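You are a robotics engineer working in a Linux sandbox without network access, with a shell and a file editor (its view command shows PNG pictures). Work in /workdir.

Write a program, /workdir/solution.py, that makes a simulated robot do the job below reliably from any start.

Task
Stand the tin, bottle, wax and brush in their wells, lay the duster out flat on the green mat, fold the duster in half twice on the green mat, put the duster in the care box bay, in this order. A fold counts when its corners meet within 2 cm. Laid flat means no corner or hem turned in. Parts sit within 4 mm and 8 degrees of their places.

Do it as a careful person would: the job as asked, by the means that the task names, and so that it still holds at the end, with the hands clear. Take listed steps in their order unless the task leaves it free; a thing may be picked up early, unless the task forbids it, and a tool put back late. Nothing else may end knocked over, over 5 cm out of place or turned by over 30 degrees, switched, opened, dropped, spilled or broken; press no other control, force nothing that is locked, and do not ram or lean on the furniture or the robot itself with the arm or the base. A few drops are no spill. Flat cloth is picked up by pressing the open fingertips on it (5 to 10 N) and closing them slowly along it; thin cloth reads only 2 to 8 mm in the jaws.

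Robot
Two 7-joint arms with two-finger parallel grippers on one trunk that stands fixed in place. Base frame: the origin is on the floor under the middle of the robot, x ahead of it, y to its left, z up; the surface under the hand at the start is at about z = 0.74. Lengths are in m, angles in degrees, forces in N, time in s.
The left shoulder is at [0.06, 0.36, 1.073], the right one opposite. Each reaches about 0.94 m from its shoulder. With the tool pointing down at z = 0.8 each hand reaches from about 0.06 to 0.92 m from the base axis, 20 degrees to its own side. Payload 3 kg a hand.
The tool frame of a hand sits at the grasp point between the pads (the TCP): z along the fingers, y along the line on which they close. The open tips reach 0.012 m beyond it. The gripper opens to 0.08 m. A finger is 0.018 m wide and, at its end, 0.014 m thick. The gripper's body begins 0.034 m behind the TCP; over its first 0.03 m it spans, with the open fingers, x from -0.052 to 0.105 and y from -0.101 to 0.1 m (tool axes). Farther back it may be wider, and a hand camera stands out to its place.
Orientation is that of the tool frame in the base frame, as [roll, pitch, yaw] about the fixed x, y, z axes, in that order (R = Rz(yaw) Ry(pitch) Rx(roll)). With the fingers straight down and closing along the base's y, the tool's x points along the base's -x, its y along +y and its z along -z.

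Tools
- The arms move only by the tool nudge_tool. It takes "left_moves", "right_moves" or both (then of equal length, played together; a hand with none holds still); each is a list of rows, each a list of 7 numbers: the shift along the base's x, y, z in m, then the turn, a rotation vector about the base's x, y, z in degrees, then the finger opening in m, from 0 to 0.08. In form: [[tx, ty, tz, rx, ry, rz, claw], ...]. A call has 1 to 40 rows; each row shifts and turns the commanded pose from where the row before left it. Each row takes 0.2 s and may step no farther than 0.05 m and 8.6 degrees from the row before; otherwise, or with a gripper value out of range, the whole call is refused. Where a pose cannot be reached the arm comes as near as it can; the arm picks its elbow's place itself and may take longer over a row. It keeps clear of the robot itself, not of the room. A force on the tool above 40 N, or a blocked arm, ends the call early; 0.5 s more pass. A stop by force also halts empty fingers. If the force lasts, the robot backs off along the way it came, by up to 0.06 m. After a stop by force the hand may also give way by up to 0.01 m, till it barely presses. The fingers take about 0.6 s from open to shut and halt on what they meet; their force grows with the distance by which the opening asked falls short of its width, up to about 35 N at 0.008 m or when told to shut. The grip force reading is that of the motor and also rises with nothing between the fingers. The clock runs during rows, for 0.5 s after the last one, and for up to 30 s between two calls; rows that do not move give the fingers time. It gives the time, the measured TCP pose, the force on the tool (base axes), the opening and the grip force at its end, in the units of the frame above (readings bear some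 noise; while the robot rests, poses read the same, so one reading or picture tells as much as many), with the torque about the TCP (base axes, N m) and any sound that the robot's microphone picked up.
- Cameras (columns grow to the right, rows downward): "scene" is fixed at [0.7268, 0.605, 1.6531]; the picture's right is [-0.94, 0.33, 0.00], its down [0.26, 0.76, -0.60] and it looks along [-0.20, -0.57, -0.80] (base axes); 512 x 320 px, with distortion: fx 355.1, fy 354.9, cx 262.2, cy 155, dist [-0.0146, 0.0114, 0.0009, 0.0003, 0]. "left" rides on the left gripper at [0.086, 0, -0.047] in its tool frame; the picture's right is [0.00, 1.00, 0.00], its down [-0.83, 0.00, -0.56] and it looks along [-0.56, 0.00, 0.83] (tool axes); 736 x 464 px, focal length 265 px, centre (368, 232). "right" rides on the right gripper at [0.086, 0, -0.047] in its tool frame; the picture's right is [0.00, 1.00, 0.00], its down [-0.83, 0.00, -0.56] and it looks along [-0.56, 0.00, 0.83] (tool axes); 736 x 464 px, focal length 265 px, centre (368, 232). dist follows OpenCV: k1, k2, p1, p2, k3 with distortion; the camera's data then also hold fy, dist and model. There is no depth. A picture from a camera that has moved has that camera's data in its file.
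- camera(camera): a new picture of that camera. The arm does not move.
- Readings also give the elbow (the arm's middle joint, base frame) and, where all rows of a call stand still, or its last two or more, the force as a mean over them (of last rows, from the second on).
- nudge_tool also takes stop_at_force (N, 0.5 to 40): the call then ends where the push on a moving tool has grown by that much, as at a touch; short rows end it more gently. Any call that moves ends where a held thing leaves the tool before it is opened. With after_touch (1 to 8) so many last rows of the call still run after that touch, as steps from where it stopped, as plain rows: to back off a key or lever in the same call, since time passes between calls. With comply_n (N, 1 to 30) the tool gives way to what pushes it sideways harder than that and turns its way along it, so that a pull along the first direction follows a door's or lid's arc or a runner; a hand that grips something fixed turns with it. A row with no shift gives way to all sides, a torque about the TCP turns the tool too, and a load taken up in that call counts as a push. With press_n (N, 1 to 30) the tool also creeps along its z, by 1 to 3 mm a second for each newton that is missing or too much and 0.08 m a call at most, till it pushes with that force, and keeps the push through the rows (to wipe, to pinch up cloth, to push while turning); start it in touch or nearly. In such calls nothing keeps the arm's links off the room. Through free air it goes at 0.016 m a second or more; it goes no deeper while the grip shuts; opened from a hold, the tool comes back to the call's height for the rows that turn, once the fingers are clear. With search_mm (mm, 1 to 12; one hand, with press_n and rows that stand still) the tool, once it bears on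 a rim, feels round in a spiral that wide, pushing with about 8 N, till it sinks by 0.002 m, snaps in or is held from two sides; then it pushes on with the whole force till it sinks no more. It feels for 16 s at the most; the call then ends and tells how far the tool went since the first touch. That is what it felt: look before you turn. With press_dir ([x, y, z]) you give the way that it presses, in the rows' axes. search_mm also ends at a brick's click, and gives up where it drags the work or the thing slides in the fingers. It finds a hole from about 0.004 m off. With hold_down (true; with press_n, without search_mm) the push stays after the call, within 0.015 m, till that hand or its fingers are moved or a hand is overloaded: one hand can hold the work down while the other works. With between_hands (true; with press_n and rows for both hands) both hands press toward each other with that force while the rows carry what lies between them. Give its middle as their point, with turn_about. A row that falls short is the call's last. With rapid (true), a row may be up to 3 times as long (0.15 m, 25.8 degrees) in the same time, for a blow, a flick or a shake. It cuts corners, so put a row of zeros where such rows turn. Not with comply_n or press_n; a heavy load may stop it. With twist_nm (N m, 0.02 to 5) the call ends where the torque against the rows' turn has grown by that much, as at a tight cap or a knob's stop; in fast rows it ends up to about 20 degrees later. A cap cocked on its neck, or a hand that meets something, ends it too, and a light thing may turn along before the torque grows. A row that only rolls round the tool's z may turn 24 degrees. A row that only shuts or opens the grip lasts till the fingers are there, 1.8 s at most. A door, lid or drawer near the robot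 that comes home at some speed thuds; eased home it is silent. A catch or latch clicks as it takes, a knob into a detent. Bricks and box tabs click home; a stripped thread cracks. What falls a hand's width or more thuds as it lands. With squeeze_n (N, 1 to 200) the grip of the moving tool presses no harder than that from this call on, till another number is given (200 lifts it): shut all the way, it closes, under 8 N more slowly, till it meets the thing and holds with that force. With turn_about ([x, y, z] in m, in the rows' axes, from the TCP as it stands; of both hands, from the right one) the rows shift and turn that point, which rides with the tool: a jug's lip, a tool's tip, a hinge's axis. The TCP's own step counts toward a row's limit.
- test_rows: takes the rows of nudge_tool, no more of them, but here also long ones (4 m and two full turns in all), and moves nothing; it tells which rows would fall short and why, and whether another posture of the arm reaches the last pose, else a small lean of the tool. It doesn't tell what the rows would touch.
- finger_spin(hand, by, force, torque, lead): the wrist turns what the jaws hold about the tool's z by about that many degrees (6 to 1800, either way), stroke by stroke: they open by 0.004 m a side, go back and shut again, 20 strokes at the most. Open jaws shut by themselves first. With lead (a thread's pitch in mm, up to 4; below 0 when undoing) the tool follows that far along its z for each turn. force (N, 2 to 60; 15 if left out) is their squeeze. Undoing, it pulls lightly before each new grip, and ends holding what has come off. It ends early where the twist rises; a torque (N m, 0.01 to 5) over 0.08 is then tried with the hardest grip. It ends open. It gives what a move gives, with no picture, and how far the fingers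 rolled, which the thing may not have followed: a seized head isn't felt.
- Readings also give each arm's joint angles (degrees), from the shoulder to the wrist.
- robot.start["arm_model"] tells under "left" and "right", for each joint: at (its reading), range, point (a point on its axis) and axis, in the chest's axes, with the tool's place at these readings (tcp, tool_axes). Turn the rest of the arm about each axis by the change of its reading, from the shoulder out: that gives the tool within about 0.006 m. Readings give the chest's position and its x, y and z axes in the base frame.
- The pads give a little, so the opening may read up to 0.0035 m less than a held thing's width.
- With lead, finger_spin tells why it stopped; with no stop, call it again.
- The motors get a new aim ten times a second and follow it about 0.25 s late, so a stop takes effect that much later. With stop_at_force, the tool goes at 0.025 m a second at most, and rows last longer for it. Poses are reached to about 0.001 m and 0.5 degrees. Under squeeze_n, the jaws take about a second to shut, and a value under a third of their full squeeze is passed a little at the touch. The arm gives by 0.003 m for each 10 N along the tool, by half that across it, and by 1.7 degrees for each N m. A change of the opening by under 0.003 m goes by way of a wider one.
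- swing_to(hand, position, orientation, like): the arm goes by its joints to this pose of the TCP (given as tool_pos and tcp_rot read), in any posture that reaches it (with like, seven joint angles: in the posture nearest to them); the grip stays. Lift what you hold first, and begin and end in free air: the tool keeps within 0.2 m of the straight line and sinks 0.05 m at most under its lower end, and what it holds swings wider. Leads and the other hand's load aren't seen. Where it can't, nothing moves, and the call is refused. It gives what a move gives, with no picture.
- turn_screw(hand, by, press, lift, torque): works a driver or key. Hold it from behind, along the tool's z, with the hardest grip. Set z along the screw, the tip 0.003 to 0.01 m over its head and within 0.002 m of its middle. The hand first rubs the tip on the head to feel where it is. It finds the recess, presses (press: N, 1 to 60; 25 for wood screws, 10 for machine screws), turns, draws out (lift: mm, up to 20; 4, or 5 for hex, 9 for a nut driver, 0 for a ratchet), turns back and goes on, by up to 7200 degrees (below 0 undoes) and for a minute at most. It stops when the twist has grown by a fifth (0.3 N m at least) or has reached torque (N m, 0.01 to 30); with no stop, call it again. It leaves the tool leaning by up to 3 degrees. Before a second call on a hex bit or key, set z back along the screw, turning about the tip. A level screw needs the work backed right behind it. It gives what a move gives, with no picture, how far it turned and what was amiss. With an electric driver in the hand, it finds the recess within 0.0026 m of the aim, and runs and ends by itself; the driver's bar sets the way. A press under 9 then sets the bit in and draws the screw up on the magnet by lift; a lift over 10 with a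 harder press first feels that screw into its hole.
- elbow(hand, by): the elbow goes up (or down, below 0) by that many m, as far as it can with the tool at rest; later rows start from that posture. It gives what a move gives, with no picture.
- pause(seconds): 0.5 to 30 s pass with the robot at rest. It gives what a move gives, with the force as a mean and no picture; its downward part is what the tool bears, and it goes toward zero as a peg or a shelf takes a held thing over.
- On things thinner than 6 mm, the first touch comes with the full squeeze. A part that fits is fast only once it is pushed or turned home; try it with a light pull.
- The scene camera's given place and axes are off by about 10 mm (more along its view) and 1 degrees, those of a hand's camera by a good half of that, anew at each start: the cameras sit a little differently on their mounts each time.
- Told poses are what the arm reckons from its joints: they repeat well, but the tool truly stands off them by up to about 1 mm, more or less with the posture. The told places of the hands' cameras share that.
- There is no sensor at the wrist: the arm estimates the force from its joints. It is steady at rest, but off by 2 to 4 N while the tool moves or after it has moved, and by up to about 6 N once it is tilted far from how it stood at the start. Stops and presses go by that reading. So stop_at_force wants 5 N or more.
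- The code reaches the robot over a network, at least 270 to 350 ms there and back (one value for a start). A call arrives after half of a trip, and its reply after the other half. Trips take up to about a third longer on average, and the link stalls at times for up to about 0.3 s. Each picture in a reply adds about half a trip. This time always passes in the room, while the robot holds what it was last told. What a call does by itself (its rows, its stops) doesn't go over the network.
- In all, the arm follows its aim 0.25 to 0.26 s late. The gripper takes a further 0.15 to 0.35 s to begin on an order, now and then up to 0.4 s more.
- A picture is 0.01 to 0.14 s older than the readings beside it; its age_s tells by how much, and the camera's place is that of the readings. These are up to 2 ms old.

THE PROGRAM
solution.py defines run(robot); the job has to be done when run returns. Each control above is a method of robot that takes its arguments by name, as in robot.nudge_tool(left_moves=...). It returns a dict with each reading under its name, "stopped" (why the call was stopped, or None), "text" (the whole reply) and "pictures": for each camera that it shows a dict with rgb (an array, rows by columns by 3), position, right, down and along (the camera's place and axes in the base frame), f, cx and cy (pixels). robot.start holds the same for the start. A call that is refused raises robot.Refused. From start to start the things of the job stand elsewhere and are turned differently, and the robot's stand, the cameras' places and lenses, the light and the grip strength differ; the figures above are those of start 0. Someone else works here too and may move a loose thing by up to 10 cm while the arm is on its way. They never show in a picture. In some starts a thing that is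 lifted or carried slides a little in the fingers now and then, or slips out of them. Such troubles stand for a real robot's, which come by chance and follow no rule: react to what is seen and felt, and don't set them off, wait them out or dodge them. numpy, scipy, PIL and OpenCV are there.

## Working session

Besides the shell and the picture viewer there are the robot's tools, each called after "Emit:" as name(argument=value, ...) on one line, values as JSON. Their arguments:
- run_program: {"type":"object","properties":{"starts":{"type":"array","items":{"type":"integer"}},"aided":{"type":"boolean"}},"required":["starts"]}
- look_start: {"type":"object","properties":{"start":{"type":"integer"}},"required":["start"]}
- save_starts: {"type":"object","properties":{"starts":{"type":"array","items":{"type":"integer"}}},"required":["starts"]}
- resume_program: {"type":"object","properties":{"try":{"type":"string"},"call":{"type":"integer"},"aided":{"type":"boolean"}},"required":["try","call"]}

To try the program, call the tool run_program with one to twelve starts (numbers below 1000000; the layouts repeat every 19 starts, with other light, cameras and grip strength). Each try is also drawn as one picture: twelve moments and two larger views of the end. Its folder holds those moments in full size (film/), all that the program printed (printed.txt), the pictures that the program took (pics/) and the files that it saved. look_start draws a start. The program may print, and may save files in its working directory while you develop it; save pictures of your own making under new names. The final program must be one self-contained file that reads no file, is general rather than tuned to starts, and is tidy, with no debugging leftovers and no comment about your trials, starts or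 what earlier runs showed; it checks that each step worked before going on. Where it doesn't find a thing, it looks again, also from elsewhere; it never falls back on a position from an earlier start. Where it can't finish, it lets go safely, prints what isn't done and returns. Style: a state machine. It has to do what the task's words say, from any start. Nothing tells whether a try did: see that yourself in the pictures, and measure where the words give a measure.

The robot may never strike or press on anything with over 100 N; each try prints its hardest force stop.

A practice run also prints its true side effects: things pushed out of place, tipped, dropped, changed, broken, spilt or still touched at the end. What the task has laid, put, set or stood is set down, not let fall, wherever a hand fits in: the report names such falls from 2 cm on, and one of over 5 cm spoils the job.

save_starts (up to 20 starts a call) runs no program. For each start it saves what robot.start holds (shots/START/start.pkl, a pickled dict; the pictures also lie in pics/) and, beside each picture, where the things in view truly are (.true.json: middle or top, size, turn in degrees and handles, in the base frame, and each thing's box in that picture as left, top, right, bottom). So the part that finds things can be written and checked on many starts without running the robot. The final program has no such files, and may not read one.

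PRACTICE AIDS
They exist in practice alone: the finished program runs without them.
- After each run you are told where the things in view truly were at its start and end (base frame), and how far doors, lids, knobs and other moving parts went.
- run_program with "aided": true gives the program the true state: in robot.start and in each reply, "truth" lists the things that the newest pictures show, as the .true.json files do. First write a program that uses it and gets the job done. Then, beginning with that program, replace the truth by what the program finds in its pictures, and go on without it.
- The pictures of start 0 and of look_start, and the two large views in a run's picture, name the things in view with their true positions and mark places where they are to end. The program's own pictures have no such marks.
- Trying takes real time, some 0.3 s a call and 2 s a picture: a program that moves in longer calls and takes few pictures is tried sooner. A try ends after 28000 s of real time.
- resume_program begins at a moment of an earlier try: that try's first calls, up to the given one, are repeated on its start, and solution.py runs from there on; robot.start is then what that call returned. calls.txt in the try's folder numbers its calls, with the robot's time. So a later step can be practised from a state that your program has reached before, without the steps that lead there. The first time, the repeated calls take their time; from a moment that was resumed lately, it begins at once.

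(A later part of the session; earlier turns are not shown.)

Emit:
run_program(starts=[38,39,40,41,42,24,44,48,50,52,54,56], aided=true)

```text
start 38: the program ran to its end; ended at 1049 s after 358 calls; force stops 0; side effects: none; picture: runs/055_start38/film.png
truly, at the start (base frame, m): dubbin tin middle [0.516, -0.059, 0.754], turned -47.0 degrees; oil bottle middle [0.491, 0.395, 0.779], turned 116.0 degrees; wax block middle [0.525, 0.259, 0.757], turned 28.0 degrees; horsehair brush middle [0.511, 0.152, 0.757], turned -6.0 degrees; duster middle [0.75, -0.063, 0.759], its own corners [[0.72, 0.035, 0.741], [0.735, -0.064, 0.741], [0.814, -0.114, 0.755], [0.663, -0.088, 0.741]], 23% lying open; green mat top [0.678, -0.08, 0.74], turned -90.0 degrees; care box bay top [0.691, 0.245, 0.746], turned -90.0 degrees; wooden care box middle [0.728, 0.245, 0.753], turned -90.0 degrees; pocket panel middle [0.768, -0.395, 0.759], turned -90.0 degrees
truly, at the end (base frame, m): dubbin tin middle [0.827, 0.325, 0.76], turned -39.0 degrees; oil bottle middle [0.827, 0.26, 0.785], turned 121.0 degrees; wax block middle [0.828, 0.21, 0.763], turned 91.0 degrees; horsehair brush middle [0.827, 0.159, 0.763], turned -90.0 degrees; duster middle [0.678, 0.242, 0.752], its own corners [[0.607, 0.185, 0.765], [0.6, 0.176, 0.747], [0.603, 0.175, 0.749], [0.606, 0.178, 0.76]], 25% lying open; green mat top [0.678, -0.08, 0.74], turned -90.0 degrees; care box bay top [0.69, 0.245, 0.746], turned -90.0 degrees; order box right lid wing middle [0.589, 0.688, 0.741], turned to 0.0 degrees (shut 90.0, open 0.0); order box right back ear middle [0.58, 0.8, 0.741], turned to 0.0 degrees (shut 90.0, open 0.0); order box lid flap middle [0.698, 0.587,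 0.741], turned to 0.0 degrees (shut 90.0, open 0.0); order box lid middle [0.698, 0.691, 0.741], turned to 0.0 degrees (shut 90.0, open 0.0)
truly, parts that move: order box right lid wing turns from 90 (shut) to 0 (open) degrees: 0 at the start, 0 to 0 on the way, 0 at the end; order box right back ear turns from 90 (shut) to 0 (open) degrees: 0 at the start, 0 to 0 on the way, 0 at the end; order box lid flap turns from 90 (shut) to 0 (open) degrees: 0 at the start, 0 to 0 on the way, 0 at the end; order box lid turns from 90 (shut) to 0 (open) degrees: 0 at the start, 0 to 0 on the way, 0 at the end; order box left lid wing turns from 90 (shut) to 0 (open) degrees: 0 at the start, 0 to 0 on the way, 0 at the end
Setback: stopped in row 13 (left hand): the held thing left the tool; the commanded pose is now the measured one
Setback: the bottle is not in sight
Setback: the wax is not squarely in the jaws
Setback: the wax does not sit in its well
Setback: stopped in row 10 (left hand): the held thing left the tool; the commanded pose is now the measured one
Setback: the fingers did not take up the cloth
Setback: the fingers did not take up the cloth
The job is done.

start 39: the program ran to its end; ended at 567 s after 205 calls; force stops 0; side effects: none; picture: runs/055_start39/film.png
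truly, at the start (base frame, m): dubbin tin middle [0.475, 0.015, 0.754], turned 110.0 degrees; oil bottle middle [0.414, 0.154, 0.779], turned 110.0 degrees; wax block middle [0.477, 0.118, 0.757], turned 51.0 degrees; horsehair brush middle [0.538, 0.363, 0.757], turned -93.0 degrees; duster middle [0.644, -0.105, 0.757], its own corners [[0.561, -0.01, 0.742], [0.638, -0.084, 0.741], [0.776, -0.12, 0.741], [0.579, -0.137, 0.741]], 28% lying open; green mat top [0.628, -0.13, 0.74], turned -90.0 degrees; care box bay top [0.641, 0.195, 0.746], turned -90.0 degrees; pocket panel middle [0.718, -0.445, 0.759], turned -90.0 degrees; flap panel middle [0.808, -0.445, 0.759], turned -90.0 degrees; panel rest middle [0.823, -0.445, 0.748], turned -90.0 degrees; wooden care box middle [0.678, 0.195, 0.753], turned -90.0 degrees; ring tab middle [0.913, -0.367, 0.759], turned -90.0 degrees; cat badge middle [0.911, -0.445, 0.759], turned -90.0 degrees
truly, at the end (base frame, m): dubbin tin middle [0.776, 0.276, 0.76], turned 115.0 degrees; oil bottle middle [0.775, 0.212, 0.785], turned 105.0 degrees; wax block middle [0.776, 0.163, 0.763], turned 90.0 degrees; horsehair brush middle [0.774, 0.111, 0.763], turned -90.0 degrees; duster middle [0.621, 0.196, 0.752], its own corners [[0.545, 0.138, 0.757], [0.544, 0.134, 0.754], [0.544, 0.131, 0.748], [0.543, 0.132, 0.747]], 25% lying open; green mat top [0.628, -0.13, 0.74], turned -90.0 degrees; care box bay top [0.639, 0.195, 0.746], turned -90.0 degrees; order box right lid wing middle [0.539, 0.638, 0.741], turned to 0.0 degrees (shut 90.0, open 0.0); order box lid flap middle [0.648, 0.538, 0.741], turned to 0.0 degrees (shut 90.0, open 0.0); order box lid middle [0.648, 0.641, 0.741], turned to 0.0 degrees (shut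 90.0, open 0.0); pocket panel middle [0.718, -0.445, 0.759], turned -90.0 degrees
truly, parts that move: order box right lid wing turns from 90 (shut) to 0 (open) degrees: 0 at the start, 0 to 0 on the way, 0 at the end; order box right back ear turns from 90 (shut) to 0 (open) degrees: 0 at the start, 0 to 0 on the way, 0 at the end; order box lid flap turns from 90 (shut) to 0 (open) degrees: 0 at the start, 0 to 0 on the way, 0 at the end; order box lid turns from 90 (shut) to 0 (open) degrees: 0 at the start, 0 to 0 on the way, 0 at the end; order box back wall turns from 90 (shut) to 0 (open) degrees: -0 at the start, -0 to -0 on the way, -0 at the end; order box left lid wing turns from 90 (shut) to 0 (open) degrees: 0 at the start, 0 to 0 on the way, 0 at the end
Setback: stopped in row 12 (left hand): the held thing left the tool; the commanded pose is now the measured one
Setback: the wax does not sit in its well
The job is done.

start 40: the program ran to its end; ended at 609 s after 208 calls; force stops 0; side effects: none; picture: runs/055_start40/film.png
truly, at the start (base frame, m): dubbin tin middle [0.391, 0.13, 0.754], turned 131.0 degrees; oil bottle middle [0.426, 0.237, 0.779], turned -109.0 degrees; wax block middle [0.51, -0.164, 0.757], turned -140.0 degrees; horsehair brush middle [0.411, 0.017, 0.757], turned 117.0 degrees; duster middle [0.588, -0.202, 0.761], its own corners [[0.581, -0.094, 0.741], [0.581, -0.187, 0.741], [0.673, -0.309, 0.747], [0.543, -0.158, 0.75]], 19% lying open; green mat top [0.578, -0.23, 0.74], turned -90.0 degrees; care box bay top [0.591, 0.095, 0.746], turned -90.0 degrees; wooden care box middle [0.628, 0.095, 0.753], turned -90.0 degrees; pocket panel middle [0.668, -0.545, 0.759], turned -90.0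 degrees; order box lid flap middle [0.598, 0.438, 0.741], turned to 0.0 degrees (shut 90.0, open 0.0); flap panel middle [0.758, -0.545, 0.759], turned -90.0 degrees; panel rest middle [0.773, -0.545, 0.748], turned -90.0 degrees
truly, at the end (base frame, m): dubbin tin middle [0.729, 0.177, 0.76], turned 127.0 degrees; oil bottle middle [0.73, 0.116, 0.785], turned -116.0 degrees; wax block middle [0.731, 0.065, 0.763], turned -89.0 degrees; horsehair brush middle [0.731, 0.014, 0.763], turned 90.0 degrees; duster middle [0.586, 0.093, 0.754], its own corners [[0.515, 0.017, 0.754], [0.519, 0.026, 0.75], [0.514, 0.023, 0.747], [0.518, 0.03, 0.761]], 24% lying open; green mat top [0.578, -0.23, 0.74], turned -90.0 degrees; care box bay top [0.592, 0.097, 0.746], turned -89.0 degrees; order box right lid wing middle [0.489, 0.538, 0.741], turned to 0.0 degrees (shut 90.0, open 0.0); order box lid middle [0.598, 0.541, 0.741], turned to 0.0 degrees (shut 90.0, open 0.0); order box back wall middle [0.598, 0.649, 0.741], turned to -0.0 degrees (shut 90.0, open 0.0); order box lid flap middle [0.598, 0.438, 0.741], turned to 0.0 degrees (shut 90.0, open 0.0); pocket panel middle [0.668, -0.545, 0.759], turned -90.0 degrees; order box middle [0.598, 0.761, 0.741], turned 180.0 degrees; order box left lid wing middle [0.707, 0.538, 0.741], turned to 0.0 degrees (shut 90.0, open 0.0); order box left back ear middle [0.716, 0.65, 0.741], turned to 0.0 degrees (shut 90.0, open 0.0); flap panel middle [0.758, -0.545, 0.759], turned -90.0 degrees
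truly, parts that move: order box lid flap turns from 90 (shut) to 0 (open) degrees: 0 at the start, 0 to 0 on the way, 0 at the end; order box right lid wing turns from 90 (shut) to 0 (open) degrees: 0 at the start, 0 to 0 on the way, 0 at the end; order box lid turns from 90 (shut) to 0 (open) degrees: 0 at the start, 0 to 0 on the way, 0 at the end; order box back wall turns from 90 (shut) to 0 (open) degrees: -0 at the start, -0 to -0 on the way, -0 at the end; order box left lid wing turns from 90 (shut) to 0 (open) degrees: 0 at the start, 0 to 0 on the way, 0 at the end; order box left back ear turns from 90 (shut) to 0 (open) degrees: 0 at the start, 0 to 0 on the way, 0 at the end; order box right back ear turns from 90 (shut) to 0 (open) degrees: 0 at the start, 0 to 0 on the way, 0 at the end; order box front wall turns from 90 (shut) to 0 (open) degrees: -0 at the start, -0 to -0 on the way, -0 at the end
Setback: the wax does not sit in its well
Setback: the fingers did not take up the cloth
The job is done.

start 41: the program ran to its end; ended at 652 s after 243 calls; force stops 0; side effects: none; picture: runs/055_start41/film.png
truly, at the start (base frame, m): dubbin tin middle [0.465, 0.283, 0.754], turned -109.0 degrees; oil bottle middle [0.442, 0.139, 0.779], turned 144.0 degrees; wax block middle [0.477, 0.006, 0.757], turned 159.0 degrees; horsehair brush middle [0.498, -0.071, 0.757], turned -122.0 degrees; duster middle [0.62, -0.273, 0.759], its own corners [[0.615, -0.166, 0.741], [0.624, -0.264, 0.741], [0.706, -0.378, 0.741], [0.565, -0.225, 0.741]], 20% lying open; green mat top [0.628, -0.23, 0.74], turned -90.0 degrees; care box bay top [0.641, 0.095, 0.746], turned -90.0 degrees; wooden care box middle [0.678, 0.095, 0.753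], turned -90.0 degrees; order box lid flap middle [0.648, 0.437, 0.741], turned to 0.0 degrees (shut 90.0, open 0.0)
truly, at the end (base frame, m): dubbin tin middle [0.779, 0.176, 0.76], turned -103.0 degrees; oil bottle middle [0.779, 0.112, 0.785], turned 141.0 degrees; wax block middle [0.779, 0.062, 0.763], turned 90.0 degrees; horsehair brush middle [0.78, 0.009, 0.769], turned -89.0 degrees; duster middle [0.623, 0.096, 0.751], its own corners [[0.548, 0.044, 0.766], [0.546, 0.036, 0.753], [0.544, 0.035, 0.749], [0.543, 0.034, 0.747]], 25% lying open; green mat top [0.628, -0.23, 0.74], turned -90.0 degrees; care box bay top [0.641, 0.095, 0.746], turned -90.0 degrees; order box right lid wing middle [0.539, 0.538, 0.741], turned to 0.0 degrees (shut 90.0, open 0.0); order box right back ear middle [0.53, 0.65, 0.741], turned to 0.0 degrees (shut 90.0, open 0.0); order box right side middle [0.53, 0.761, 0.741], turned to 0.0 degrees (shut 90.0, open 0.0); order box lid middle [0.648, 0.541, 0.741], turned to 0.0 degrees (shut 90.0, open 0.0); order box back wall middle [0.648, 0.649, 0.741], turned to -0.0 degrees (shut 90.0, open 0.0); order box lid flap middle [0.648, 0.437, 0.741], turned to 0.0 degrees (shut 90.0, open 0.0); pocket panel middle [0.718, -0.545, 0.759], turned -90.0 degrees; order box middle [0.648, 0.761, 0.741], turned 180.0 degrees; order box right front ear middle [0.53, 0.873, 0.741], turned to -0.0 degrees (shut 90.0, open 0.0)
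truly, parts that move: order box lid flap turns from 90 (shut) to 0 (open) degrees: 0 at the start, 0 to 0 on the way, 0 at the end; order box right lid wing turns from 90 (shut) to 0 (open) degrees: 0 at the start, 0 to 0 on the way, 0 at the end; order box right back ear turns from 90 (shut) to 0 (open) degrees: 0 at the start, 0 to 0 on the way, 0 at the end; order box right side turns from 90 (shut) to 0 (open) degrees: 0 at the start, 0 to 0 on the way, 0 at the end; order box lid turns from 90 (shut) to 0 (open) degrees: 0 at the start, 0 to 0 on the way, 0 at the end; order box back wall turns from 90 (shut) to 0 (open) degrees: -0 at the start, -0 to -0 on the way, -0 at the end; order box right front ear turns from 90 (shut) to 0 (open) degrees: -0 at the start, -0 to -0 on the way, -0 at the end; order box left lid wing turns from 90 (shut) to 0 (open) degrees: 0 at the start, 0 to 0 on the way, 0 at the end
Setback: the brush is not where it was
Setback: the brush is not where it was
Setback: the brush is not where it was
Setback: the brush is not where it was
The job is done.

start 42: the program ran to its end; ended at 937 s after 318 calls; force stops 0; side effects: none; picture: runs/055_start42/film.png
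truly, at the start (base frame, m): dubbin tin middle [0.39, 0.327, 0.754], turned -102.0 degrees; oil bottle middle [0.54, 0.419, 0.779], turned -92.0 degrees; wax block middle [0.44, 0.245, 0.757], turned 98.0 degrees; horsehair brush middle [0.589, 0.079, 0.757], turned -108.0 degrees; duster middle [0.55, -0.101, 0.761], its own corners [[0.49, -0.003, 0.741], [0.542, -0.099, 0.741], [0.671, -0.155, 0.748], [0.484, -0.101, 0.741]], 22% lying open; green mat top [0.578, -0.08, 0.74], turned -90.0 degrees; care box bay top [0.591, 0.245, 0.746], turned -90.0 degrees; wooden care box middle [0.628, 0.245, 0.753], turned -90.0 degrees; pocket panel middle [0.668, -0.395, 0.759], turned -90.0 degrees; flap panel middle [0.758, -0.395, 0.759], turned -90.0 degrees; ring tab middle [0.863, -0.317, 0.759], turned -90.0 degrees; panel rest middle [0.773, -0.395, 0.748], turned -90.0 degrees
truly, at the end (base frame, m): dubbin tin middle [0.729, 0.326, 0.76], turned -96.0 degrees; oil bottle middle [0.73, 0.262, 0.785], turned -94.0 degrees; wax block middle [0.729, 0.212, 0.763], turned 90.0 degrees; horsehair brush middle [0.73, 0.161, 0.763], turned -90.0 degrees; duster middle [0.576, 0.244, 0.753], its own corners [[0.507, 0.175, 0.749], [0.501, 0.177, 0.748], [0.5, 0.182, 0.756], [0.505, 0.178, 0.747]], 25% lying open; green mat top [0.578, -0.08, 0.74], turned -90.0 degrees; care box bay top [0.591, 0.245, 0.746], turned -90.0 degrees; order box right lid wing middle [0.489, 0.688, 0.741], turned to 0.0 degrees (shut 90.0, open 0.0); order box lid flap middle [0.598, 0.587, 0.741], turned to 0.0 degrees (shut 90.0, open 0.0); order box lid middle [0.598, 0.691, 0.741], turned to 0.0 degrees (shut 90.0, open 0.0); order box right back ear middle [0.48, 0.8, 0.741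], turned to 0.0 degrees (shut 90.0, open 0.0); order box back wall middle [0.598, 0.799, 0.741], turned to -0.0 degrees (shut 90.0, open 0.0); pocket panel middle [0.665, -0.398, 0.759], turned -103.0 degrees; small satchel middle [0.75, -0.65, 0.77], turned -90.0 degrees; order box left lid wing middle [0.707, 0.688, 0.741], turned to 0.0 degrees (shut 90.0, open 0.0); order box right side middle [0.48, 0.911, 0.741], turned to 0.0 degrees (shut 90.0, open 0.0)
truly, parts that move: order box right lid wing turns from 90 (shut) to 0 (open) degrees: 0 at the start, 0 to 0 on the way, 0 at the end; order box lid flap turns from 90 (shut) to 0 (open) degrees: 0 at the start, 0 to 0 on the way, 0 at the end; order box lid turns from 90 (shut) to 0 (open) degrees: 0 at the start, 0 to 0 on the way, 0 at the end; order box right back ear turns from 90 (shut) to 0 (open) degrees: 0 at the start, 0 to 0 on the way, 0 at the end; order box back wall turns from 90 (shut) to 0 (open) degrees: -0 at the start, -0 to -0 on the way, -0 at the end; order box left lid wing turns from 90 (shut) to 0 (open) degrees: 0 at the start, 0 to 0 on the way, 0 at the end; order box right side turns from 90 (shut) to 0 (open) degrees: 0 at the start, 0 to 0 on the way, 0 at the end
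The job is done.

start 24: the program ran to its end; ended at 793 s after 286 calls; force stops 0; side effects: none; picture: runs/055_start24/film.png
truly, at the start (base frame, m): dubbin tin middle [0.53, 0.37, 0.754], turned -20.0 degrees; oil bottle middle [0.655, 0.374, 0.779], turned 52.0 degrees; wax block middle [0.611, -0.049, 0.757], turned -94.0 degrees; horsehair brush middle [0.499, 0.119, 0.757], turned 158.0 degrees; duster middle [0.729, -0.167, 0.761], its own corners [[0.71, -0.055, 0.744], [0.734, -0.153, 0.741], [0.825, -0.261, 0.741], [0.676, -0.123, 0.77]], 19% lying open; green mat top [0.678, -0.13, 0.74], turned -90.0 degrees; care box bay top [0.691, 0.195, 0.746], turned -90.0 degrees; wooden care box middle [0.728, 0.195, 0.753], turned -90.0 degrees; order box lid flap middle [0.698, 0.538, 0.741], turned to 0.0 degrees (shut 90.0, open 0.0)
truly, at the end (base frame, m): dubbin tin middle [0.83, 0.275, 0.76], turned -28.0 degrees; oil bottle middle [0.832, 0.213, 0.785], turned 48.0 degrees; wax block middle [0.832, 0.161, 0.763], turned -90.0 degrees; horsehair brush middle [0.832, 0.109, 0.763], turned 91.0 degrees; duster middle [0.658, -0.108, 0.742], its own corners [[0.801, 0.044, 0.75], [0.525, 0.017, 0.754], [0.516, -0.261, 0.741], [0.784, -0.244, 0.761]], 97% lying open; green mat top [0.678, -0.13, 0.74], turned -90.0 degrees; care box bay top [0.695, 0.195, 0.746], turned -90.0 degrees; order box right lid wing middle [0.589, 0.638, 0.741], turned to 0.0 degrees (shut 90.0, open 0.0); order box right back ear middle [0.58, 0.75, 0.741], turned to 0.0 degrees (shut 90.0, open 0.0); order box lid flap middle [0.698, 0.538, 0.741], turned to 0.0 degrees (shut 90.0, open 0.0); order box lid middle [0.698, 0.641, 0.741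], turned to 0.0 degrees (shut 90.0, open 0.0); order box right side middle [0.58, 0.861, 0.741], turned to 0.0 degrees (shut 90.0, open 0.0); order box back wall middle [0.698, 0.749, 0.741], turned to -0.0 degrees (shut 90.0, open 0.0)
truly, parts that move: order box lid flap turns from 90 (shut) to 0 (open) degrees: 0 at the start, 0 to 0 on the way, 0 at the end; order box right lid wing turns from 90 (shut) to 0 (open) degrees: 0 at the start, 0 to 0 on the way, 0 at the end; order box right back ear turns from 90 (shut) to 0 (open) degrees: 0 at the start, 0 to 0 on the way, 0 at the end; order box lid turns from 90 (shut) to 0 (open) degrees: 0 at the start, 0 to 0 on the way, 0 at the end; order box right side turns from 90 (shut) to 0 (open) degrees: 0 at the start, 0 to 0 on the way, 0 at the end; order box back wall turns from 90 (shut) to 0 (open) degrees: -0 at the start, -0 to -0 on the way, -0 at the end; order box left lid wing turns from 90 (shut) to 0 (open) degrees: 0 at the start, 0 to 0 on the way, 0 at the end; order box left back ear turns from 90 (shut) to 0 (open) degrees: 0 at the start, 0 to 0 on the way, 0 at the end
Setback: the tin is not squarely in the jaws

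start 44: the program ran to its end; ended at 865 s after 297 calls; force stops 0; side effects: none; picture: runs/055_start44/film.png
truly, at the start (base frame, m): dubbin tin middle [0.369, 0.273, 0.754], turned 39.0 degrees; oil bottle middle [0.447, 0.363, 0.779], turned -109.0 degrees; wax block middle [0.354, -0.01, 0.757], turned 84.0 degrees; horsehair brush middle [0.398, 0.114, 0.757], turned -167.0 degrees; duster middle [0.55, -0.12, 0.76], its own corners [[0.522, -0.017, 0.741], [0.542, -0.124, 0.741], [0.656, -0.204, 0.755], [0.465, -0.116, 0.741]], 26% lying open; green mat top [0.528, -0.13, 0.74], turned -90.0 degrees; care box bay top [0.541, 0.195, 0.746], turned -90.0 degrees; wooden care box middle [0.578, 0.195, 0.753], turned -90.0 degrees; order box lid flap middle [0.548, 0.538, 0.741], turned to 0.0 degrees (shut 90.0, open 0.0); pocket panel middle [0.618, -0.445, 0.759], turned -90.0 degrees
truly, at the end (base frame, m): dubbin tin middle [0.683, 0.273, 0.76], turned 25.0 degrees; oil bottle middle [0.683, 0.21, 0.785], turned -113.0 degrees; wax block middle [0.684, 0.159, 0.763], turned 90.0 degrees; horsehair brush middle [0.682, 0.109, 0.763], turned -90.0 degrees; duster middle [0.5, -0.194, 0.747], its own corners [[0.524, 0.004, 0.748], [0.487, -0.185, 0.741], [0.537, -0.368, 0.742], [0.533, -0.204, 0.747]], 47% lying open; green mat top [0.528, -0.13, 0.74], turned -90.0 degrees; care box bay top [0.546, 0.194, 0.746], turned -90.0 degrees; order box lid flap middle [0.548, 0.538, 0.741], turned to 0.0 degrees (shut 90.0, open 0.0); order box lid middle [0.548, 0.641, 0.741], turned to 0.0 degrees (shut 90.0, open 0.0); order box back wall middle [0.548, 0.749, 0.741], turned to -0.0 degrees (shut 90.0, open 0.0); order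 box left lid wing middle [0.657, 0.638, 0.741], turned to 0.0 degrees (shut 90.0, open 0.0); order box left back ear middle [0.666, 0.75, 0.741], turned to 0.0 degrees (shut 90.0, open 0.0); order box middle [0.548, 0.861, 0.741], turned 180.0 degrees
truly, parts that move: order box lid flap turns from 90 (shut) to 0 (open) degrees: 0 at the start, 0 to 0 on the way, 0 at the end; order box right lid wing turns from 90 (shut) to 0 (open) degrees: 0 at the start, 0 to 0 on the way, 0 at the end; order box lid turns from 90 (shut) to 0 (open) degrees: 0 at the start, 0 to 0 on the way, 0 at the end; order box right back ear turns from 90 (shut) to 0 (open) degrees: 0 at the start, 0 to 0 on the way, 0 at the end; order box back wall turns from 90 (shut) to 0 (open) degrees: -0 at the start, -0 to -0 on the way, -0 at the end; order box left lid wing turns from 90 (shut) to 0 (open) degrees: 0 at the start, 0 to 0 on the way, 0 at the end; order box right side turns from 90 (shut) to 0 (open) degrees: 0 at the start, 0 to 0 on the way, 0 at the end; order box left back ear turns from 90 (shut) to 0 (open) degrees: 0 at the start, 0 to 0 on the way, 0 at the end
Setback: the wax does not sit in its well
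Setback: the wax is not where it was
Setback: the fingers did not take up the cloth
Setback: the fingers did not take up the cloth

start 48: the program ran to its end; ended at 1044 s after 340 calls; force stops 0; side effects: none; picture: runs/055_start48/film.png
truly, at the start (base frame, m): dubbin tin middle [0.609, 0.21, 0.754], turned 82.0 degrees; oil bottle middle [0.536, 0.047, 0.779], turned -109.0 degrees; wax block middle [0.552, -0.011, 0.757], turned 105.0 degrees; horsehair brush middle [0.666, -0.189, 0.757], turned 180.0 degrees; duster middle [0.721, -0.299, 0.761], its own corners [[0.653, -0.223, 0.744], [0.713, -0.289, 0.741], [0.836, -0.356, 0.746], [0.659, -0.288, 0.741]], 24% lying open; green mat top [0.728, -0.28, 0.74], turned -90.0 degrees; care box bay top [0.741, 0.045, 0.746], turned -90.0 degrees; wooden care box middle [0.778, 0.045, 0.753], turned -90.0 degrees; order box lid flap middle [0.748, 0.387, 0.741], turned to 0.0 degrees (shut 90.0, open 0.0)
truly, at the end (base frame, m): dubbin tin middle [0.878, 0.126, 0.76], turned 86.0 degrees; oil bottle middle [0.878, 0.062, 0.785], turned -109.0 degrees; wax block middle [0.877, 0.01, 0.763], turned 90.0 degrees; horsehair brush middle [0.878, -0.039, 0.763], turned -90.0 degrees; duster middle [0.744, 0.04, 0.754], its own corners [[0.679, -0.022, 0.757], [0.67, -0.025, 0.762], [0.663, -0.027, 0.748], [0.664, -0.021, 0.747]], 24% lying open; green mat top [0.728, -0.28, 0.74], turned -90.0 degrees; care box bay top [0.741, 0.045, 0.746], turned -90.0 degrees; order box right back ear middle [0.63, 0.6, 0.741], turned to 0.0 degrees (shut 90.0, open 0.0); order box right lid wing middle [0.639, 0.488, 0.741], turned to 0.0 degrees (shut 90.0, open 0.0); order box right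 side middle [0.63, 0.711, 0.741], turned to 0.0 degrees (shut 90.0, open 0.0); order box right front ear middle [0.63, 0.823, 0.741], turned to -0.0 degrees (shut 90.0, open 0.0); order box back wall middle [0.748, 0.599, 0.741], turned to -0.0 degrees (shut 90.0, open 0.0)
truly, parts that move: order box lid flap turns from 90 (shut) to 0 (open) degrees: 0 at the start, 0 to 0 on the way, 0 at the end; order box right back ear turns from 90 (shut) to 0 (open) degrees: 0 at the start, 0 to 0 on the way, 0 at the end; order box right lid wing turns from 90 (shut) to 0 (open) degrees: 0 at the start, 0 to 0 on the way, 0 at the end; order box right side turns from 90 (shut) to 0 (open) degrees: 0 at the start, 0 to 0 on the way, 0 at the end; order box back wall turns from 90 (shut) to 0 (open) degrees: -0 at the start, -0 to -0 on the way, -0 at the end; order box lid turns from 90 (shut) to 0 (open) degrees: 0 at the start, 0 to 0 on the way, 0 at the end; order box left lid wing turns from 90 (shut) to 0 (open) degrees: 0 at the start, 0 to 0 on the way, 0 at the end; order box right front ear turns from 90 (shut) to 0 (open) degrees: -0 at the start, -0 to -0 on the way, -0 at the end
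Setback: the duster has slipped out of the jaws
Setback: the left arm fell short
The job is done.

start 50: the program ran to its end; ended at 682 s after 239 calls; force stops 0; side effects: none; picture: runs/055_start50/film.png
truly, at the start (base frame, m): dubbin tin middle [0.479, 0.256, 0.754], turned -147.0 degrees; oil bottle middle [0.433, 0.134, 0.779], turned 16.0 degrees; wax block middle [0.491, 0.123, 0.757], turned 145.0 degrees; horsehair brush middle [0.565, -0.031, 0.757], turned -8.0 degrees; duster middle [0.645, -0.151, 0.76], its own corners [[0.632, -0.042, 0.741], [0.654, -0.131, 0.741], [0.739, -0.244, 0.747], [0.575, -0.118, 0.741]], 22% lying open; green mat top [0.628, -0.13, 0.74], turned -90.0 degrees; care box bay top [0.641, 0.195, 0.746], turned -90.0 degrees; wooden care box middle [0.678, 0.195, 0.753], turned -90.0 degrees; pocket panel middle [0.718, -0.445, 0.759], turned -90.0 degrees
truly, at the end (base frame, m): dubbin tin middle [0.78, 0.274, 0.76], turned -152.0 degrees; oil bottle middle [0.778, 0.213, 0.785], turned 16.0 degrees; wax block middle [0.781, 0.162, 0.763], turned 90.0 degrees; horsehair brush middle [0.78, 0.109, 0.763], turned 90.0 degrees; duster middle [0.625, 0.197, 0.751], its own corners [[0.544, 0.142, 0.757], [0.545, 0.141, 0.758], [0.546, 0.142, 0.767], [0.549, 0.149, 0.766]], 25% lying open; green mat top [0.628, -0.13, 0.74], turned -90.0 degrees; care box bay top [0.643, 0.194, 0.746], turned -90.0 degrees; order box right lid wing middle [0.539, 0.638, 0.741], turned to 0.0 degrees (shut 90.0, open 0.0); order box lid flap middle [0.648, 0.537, 0.741], turned to 0.0 degrees (shut 90.0, open 0.0); order box lid middle [0.648, 0.641, 0.741], turned to 0.0 degrees (shut 90.0, open 0.0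); pocket panel middle [0.718, -0.445, 0.759], turned -90.0 degrees
truly, parts that move: order box right lid wing turns from 90 (shut) to 0 (open) degrees: 0 at the start, 0 to 0 on the way, 0 at the end; order box right back ear turns from 90 (shut) to 0 (open) degrees: 0 at the start, 0 to 0 on the way, 0 at the end; order box lid flap turns from 90 (shut) to 0 (open) degrees: 0 at the start, 0 to 0 on the way, 0 at the end; order box lid turns from 90 (shut) to 0 (open) degrees: 0 at the start, 0 to 0 on the way, 0 at the end; order box back wall turns from 90 (shut) to 0 (open) degrees: -0 at the start, -0 to -0 on the way, -0 at the end; order box right side turns from 90 (shut) to 0 (open) degrees: 0 at the start, 0 to 0 on the way, 0 at the end; order box left lid wing turns from 90 (shut) to 0 (open) degrees: 0 at the start, 0 to 0 on the way, 0 at the end
Setback: the fingers did not take up the cloth
Setback: the fingers did not take up the cloth
The job is done.

start 52: the program ran to its end; ended at 604 s after 219 calls; force stops 1, the hardest at 40 N; side effects: none; picture: runs/055_start52/film.png
truly, at the start (base frame, m): dubbin tin middle [0.573, 0.184, 0.754], turned -171.0 degrees; oil bottle middle [0.716, 0.011, 0.779], turned -123.0 degrees; wax block middle [0.608, -0.015, 0.757], turned 136.0 degrees; horsehair brush middle [0.562, 0.104, 0.757], turned 153.0 degrees; duster middle [0.757, -0.147, 0.765], its own corners [[0.695, -0.063, 0.741], [0.755, -0.146, 0.741], [0.881, -0.18, 0.748], [0.701, -0.137, 0.741]], 18% lying open; green mat top [0.728, -0.13, 0.74], turned -90.0 degrees; care box bay top [0.741, 0.195, 0.746], turned -90.0 degrees; wooden care box middle [0.778, 0.195, 0.753], turned -90.0 degrees
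truly, at the end (base frame, m): dubbin tin middle [0.878, 0.276, 0.76], turned -178.0 degrees; oil bottle middle [0.878, 0.212, 0.785], turned -134.0 degrees; wax block middle [0.878, 0.16, 0.763], turned 90.0 degrees; horsehair brush middle [0.878, 0.109, 0.763], turned 90.0 degrees; duster middle [0.724, 0.197, 0.751], its own corners [[0.647, 0.145, 0.761], [0.642, 0.139, 0.75], [0.642, 0.136, 0.754], [0.647, 0.14, 0.761]], 25% lying open; green mat top [0.728, -0.13, 0.74], turned -90.0 degrees; care box bay top [0.741, 0.195, 0.746], turned -90.0 degrees; order box right lid wing middle [0.639, 0.638, 0.741], turned to 0.0 degrees (shut 90.0, open 0.0); order box right back ear middle [0.63, 0.75, 0.741], turned to 0.0 degrees (shut 90.0, open 0.0); order box lid flap middle [0.748, 0.537, 0.741], turned to 0.0 degrees (shut 90.0, open 0.0)
truly, parts that move: order box right lid wing turns from 90 (shut) to 0 (open) degrees: 0 at the start, 0 to 0 on the way, 0 at the end; order box right back ear turns from 90 (shut) to 0 (open) degrees: 0 at the start, 0 to 0 on the way, 0 at the end; order box lid flap turns from 90 (shut) to 0 (open) degrees: 0 at the start, 0 to 0 on the way, 0 at the end; order box lid turns from 90 (shut) to 0 (open) degrees: 0 at the start, 0 to 0 on the way, 0 at the end; order box left lid wing turns from 90 (shut) to 0 (open) degrees: 0 at the start, 0 to 0 on the way, 0 at the end
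Setback: the left arm fell short
The job is done.

start 54: the program ran to its end; ended at 1004 s after 339 calls; force stops 0; side effects: none; picture: runs/055_start54/film.png
truly, at the start (base frame, m): dubbin tin middle [0.524, 0.155, 0.754], turned -172.0 degrees; oil bottle middle [0.522, 0.254, 0.779], turned -57.0 degrees; wax block middle [0.509, -0.002, 0.757], turned 143.0 degrees; horsehair brush middle [0.535, -0.196, 0.757], turned 7.0 degrees; duster middle [0.695, -0.283, 0.759], its own corners [[0.69, -0.174, 0.742], [0.703, -0.276, 0.741], [0.78, -0.371, 0.741], [0.642, -0.239, 0.764]], 19% lying open; green mat top [0.678, -0.23, 0.74], turned -90.0 degrees; care box bay top [0.691, 0.095, 0.746], turned -90.0 degrees; pocket panel middle [0.768, -0.545, 0.759], turned -90.0 degrees; wooden care box middle [0.728, 0.095, 0.753], turned -90.0 degrees; flap panel middle [0.858, -0.545, 0.759], turned -90.0 degrees
truly, at the end (base frame, m): dubbin tin middle [0.832, 0.173, 0.76], turned -154.0 degrees; oil bottle middle [0.833, 0.111, 0.785], turned -65.0 degrees; wax block middle [0.833, 0.059, 0.763], turned 88.0 degrees; horsehair brush middle [0.831, 0.006, 0.763], turned 89.0 degrees; duster middle [0.693, 0.088, 0.752], its own corners [[0.62, 0.029, 0.762], [0.619, 0.02, 0.747], [0.622, 0.017, 0.747], [0.622, 0.021, 0.761]], 26% lying open; green mat top [0.678, -0.23, 0.74], turned -90.0 degrees; care box bay top [0.695, 0.094, 0.746], turned -91.0 degrees; order box right back ear middle [0.58, 0.65, 0.741], turned to 0.0 degrees (shut 90.0, open 0.0); order box right lid wing middle [0.589, 0.538, 0.741], turned to 0.0 degrees (shut 90.0, open 0.0); order box right side middle [0.58, 0.761, 0.741], turned to 0.0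 degrees (shut 90.0, open 0.0); order box lid middle [0.698, 0.541, 0.741], turned to 0.0 degrees (shut 90.0, open 0.0); order box back wall middle [0.698, 0.649, 0.741], turned to -0.0 degrees (shut 90.0, open 0.0); order box lid flap middle [0.698, 0.438, 0.741], turned to 0.0 degrees (shut 90.0, open 0.0); order box right front ear middle [0.58, 0.873, 0.741], turned to -0.0 degrees (shut 90.0, open 0.0); order box middle [0.698, 0.761, 0.741], turned 180.0 degrees
truly, parts that move: order box right back ear turns from 90 (shut) to 0 (open) degrees: 0 at the start, 0 to 0 on the way, 0 at the end; order box right lid wing turns from 90 (shut) to 0 (open) degrees: 0 at the start, 0 to 0 on the way, 0 at the end; order box right side turns from 90 (shut) to 0 (open) degrees: 0 at the start, 0 to 0 on the way, 0 at the end; order box lid turns from 90 (shut) to 0 (open) degrees: 0 at the start, 0 to 0 on the way, 0 at the end; order box back wall turns from 90 (shut) to 0 (open) degrees: -0 at the start, -0 to -0 on the way, -0 at the end; order box lid flap turns from 90 (shut) to 0 (open) degrees: 0 at the start, 0 to 0 on the way, 0 at the end; order box right front ear turns from 90 (shut) to 0 (open) degrees: -0 at the start, -0 to -0 on the way, -0 at the end; order box left lid wing turns from 90 (shut) to 0 (open) degrees: 0 at the start, 0 to 0 on the way, 0 at the end
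Setback: stopped in row 8 (left hand): the held thing left the tool; the commanded pose is now the measured one
Setback: the bottle is not in sight
The job is done.

start 56: the program ran to its end; ended at 588 s after 206 calls; force stops 1, the hardest at 40 N; side effects: none; picture: runs/055_start56/film.png
truly, at the start (base frame, m): dubbin tin middle [0.381, 0.186, 0.754], turned -91.0 degrees; oil bottle middle [0.344, 0.274, 0.779], turned 67.0 degrees; wax block middle [0.43, -0.072, 0.757], turned 48.0 degrees; horsehair brush middle [0.374, 0.097, 0.757], turned 97.0 degrees; duster middle [0.551, -0.223, 0.758], its own corners [[0.548, -0.11, 0.741], [0.565, -0.207, 0.741], [0.641, -0.331, 0.741], [0.472, -0.206, 0.741]], 27% lying open; green mat top [0.528, -0.18, 0.74], turned -90.0 degrees; care box bay top [0.541, 0.145, 0.746], turned -90.0 degrees; wooden care box middle [0.578, 0.145, 0.753], turned -90.0 degrees; pocket panel middle [0.618, -0.495, 0.759], turned -90.0 degrees; flap panel middle [0.708, -0.495, 0.759], turned -90.0 degrees; order box lid flap middle [0.548, 0.487, 0.741], turned to 0.0 degrees (shut 90.0, open 0.0); panel rest middle [0.723, -0.495, 0.748], turned -90.0 degrees; ring tab middle [0.813, -0.417, 0.759], turned -90.0 degrees; cat badge middle [0.81, -0.495, 0.759], turned -90.0 degrees; order box left lid wing middle [0.657, 0.588, 0.741], turned to 0.0 degrees (shut 90.0, open 0.0)
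truly, at the end (base frame, m): dubbin tin middle [0.678, 0.226, 0.76], turned -97.0 degrees; oil bottle middle [0.679, 0.161, 0.785], turned 61.0 degrees; wax block middle [0.68, 0.111, 0.763], turned 90.0 degrees; horsehair brush middle [0.679, 0.059, 0.763], turned 90.0 degrees; duster middle [0.529, 0.14, 0.753], its own corners [[0.46, 0.078, 0.76], [0.455, 0.073, 0.747], [0.458, 0.069, 0.749], [0.458, 0.072, 0.75]], 25% lying open; green mat top [0.528, -0.18, 0.74], turned -90.0 degrees; care box bay top [0.542, 0.144, 0.746], turned -90.0 degrees; order box right lid wing middle [0.439, 0.588, 0.741], turned to 0.0 degrees (shut 90.0, open 0.0); order box right back ear middle [0.43, 0.7, 0.741], turned to 0.0 degrees (shut 90.0, open 0.0); order box lid middle [0.548, 0.591, 0.741], turned to 0.0 degrees (shut 90.0, open 0.0); order box lid flap middle [0.548, 0.487, 0.741], turned to 0.0 degrees (shut 90.0, open 0.0); order box back wall middle [0.548, 0.699, 0.741], turned to -0.0 degrees (shut 90.0, open 0.0); pocket panel middle [0.618, -0.495, 0.759], turned -90.0 degrees; order box right side middle [0.43, 0.811, 0.741], turned to 0.0 degrees (shut 90.0, open 0.0); order box left lid wing middle [0.657, 0.588, 0.741], turned to 0.0 degrees (shut 90.0, open 0.0); order box middle [0.548, 0.811, 0.741], turned 180.0 degrees
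truly, parts that move: order box lid flap turns from 90 (shut) to 0 (open) degrees: 0 at the start, 0 to 0 on the way, 0 at the end; order box left lid wing turns from 90 (shut) to 0 (open) degrees: 0 at the start, 0 to 0 on the way, 0 at the end; order box right lid wing turns from 90 (shut) to 0 (open) degrees: 0 at the start, 0 to 0 on the way, 0 at the end; order box right back ear turns from 90 (shut) to 0 (open) degrees: 0 at the start, 0 to 0 on the way, 0 at the end; order box lid turns from 90 (shut) to 0 (open) degrees: 0 at the start, 0 to 0 on the way, 0 at the end; order box back wall turns from 90 (shut) to 0 (open) degrees: -0 at the start, -0 to -0 on the way, -0 at the end; order box right side turns from 90 (shut) to 0 (open) degrees: 0 at the start, 0 to 0 on the way, 0 at the end; order box left back ear turns from 90 (shut) to 0 (open) degrees: 0 at the start, 0 to 0 on the way, 0 at the end
Setback: stopped in row 1 (right hand): the force on the tool passed its limit at 40 N (the readings are from after the stop); the commanded pose is now the measured one
The job is done.
```

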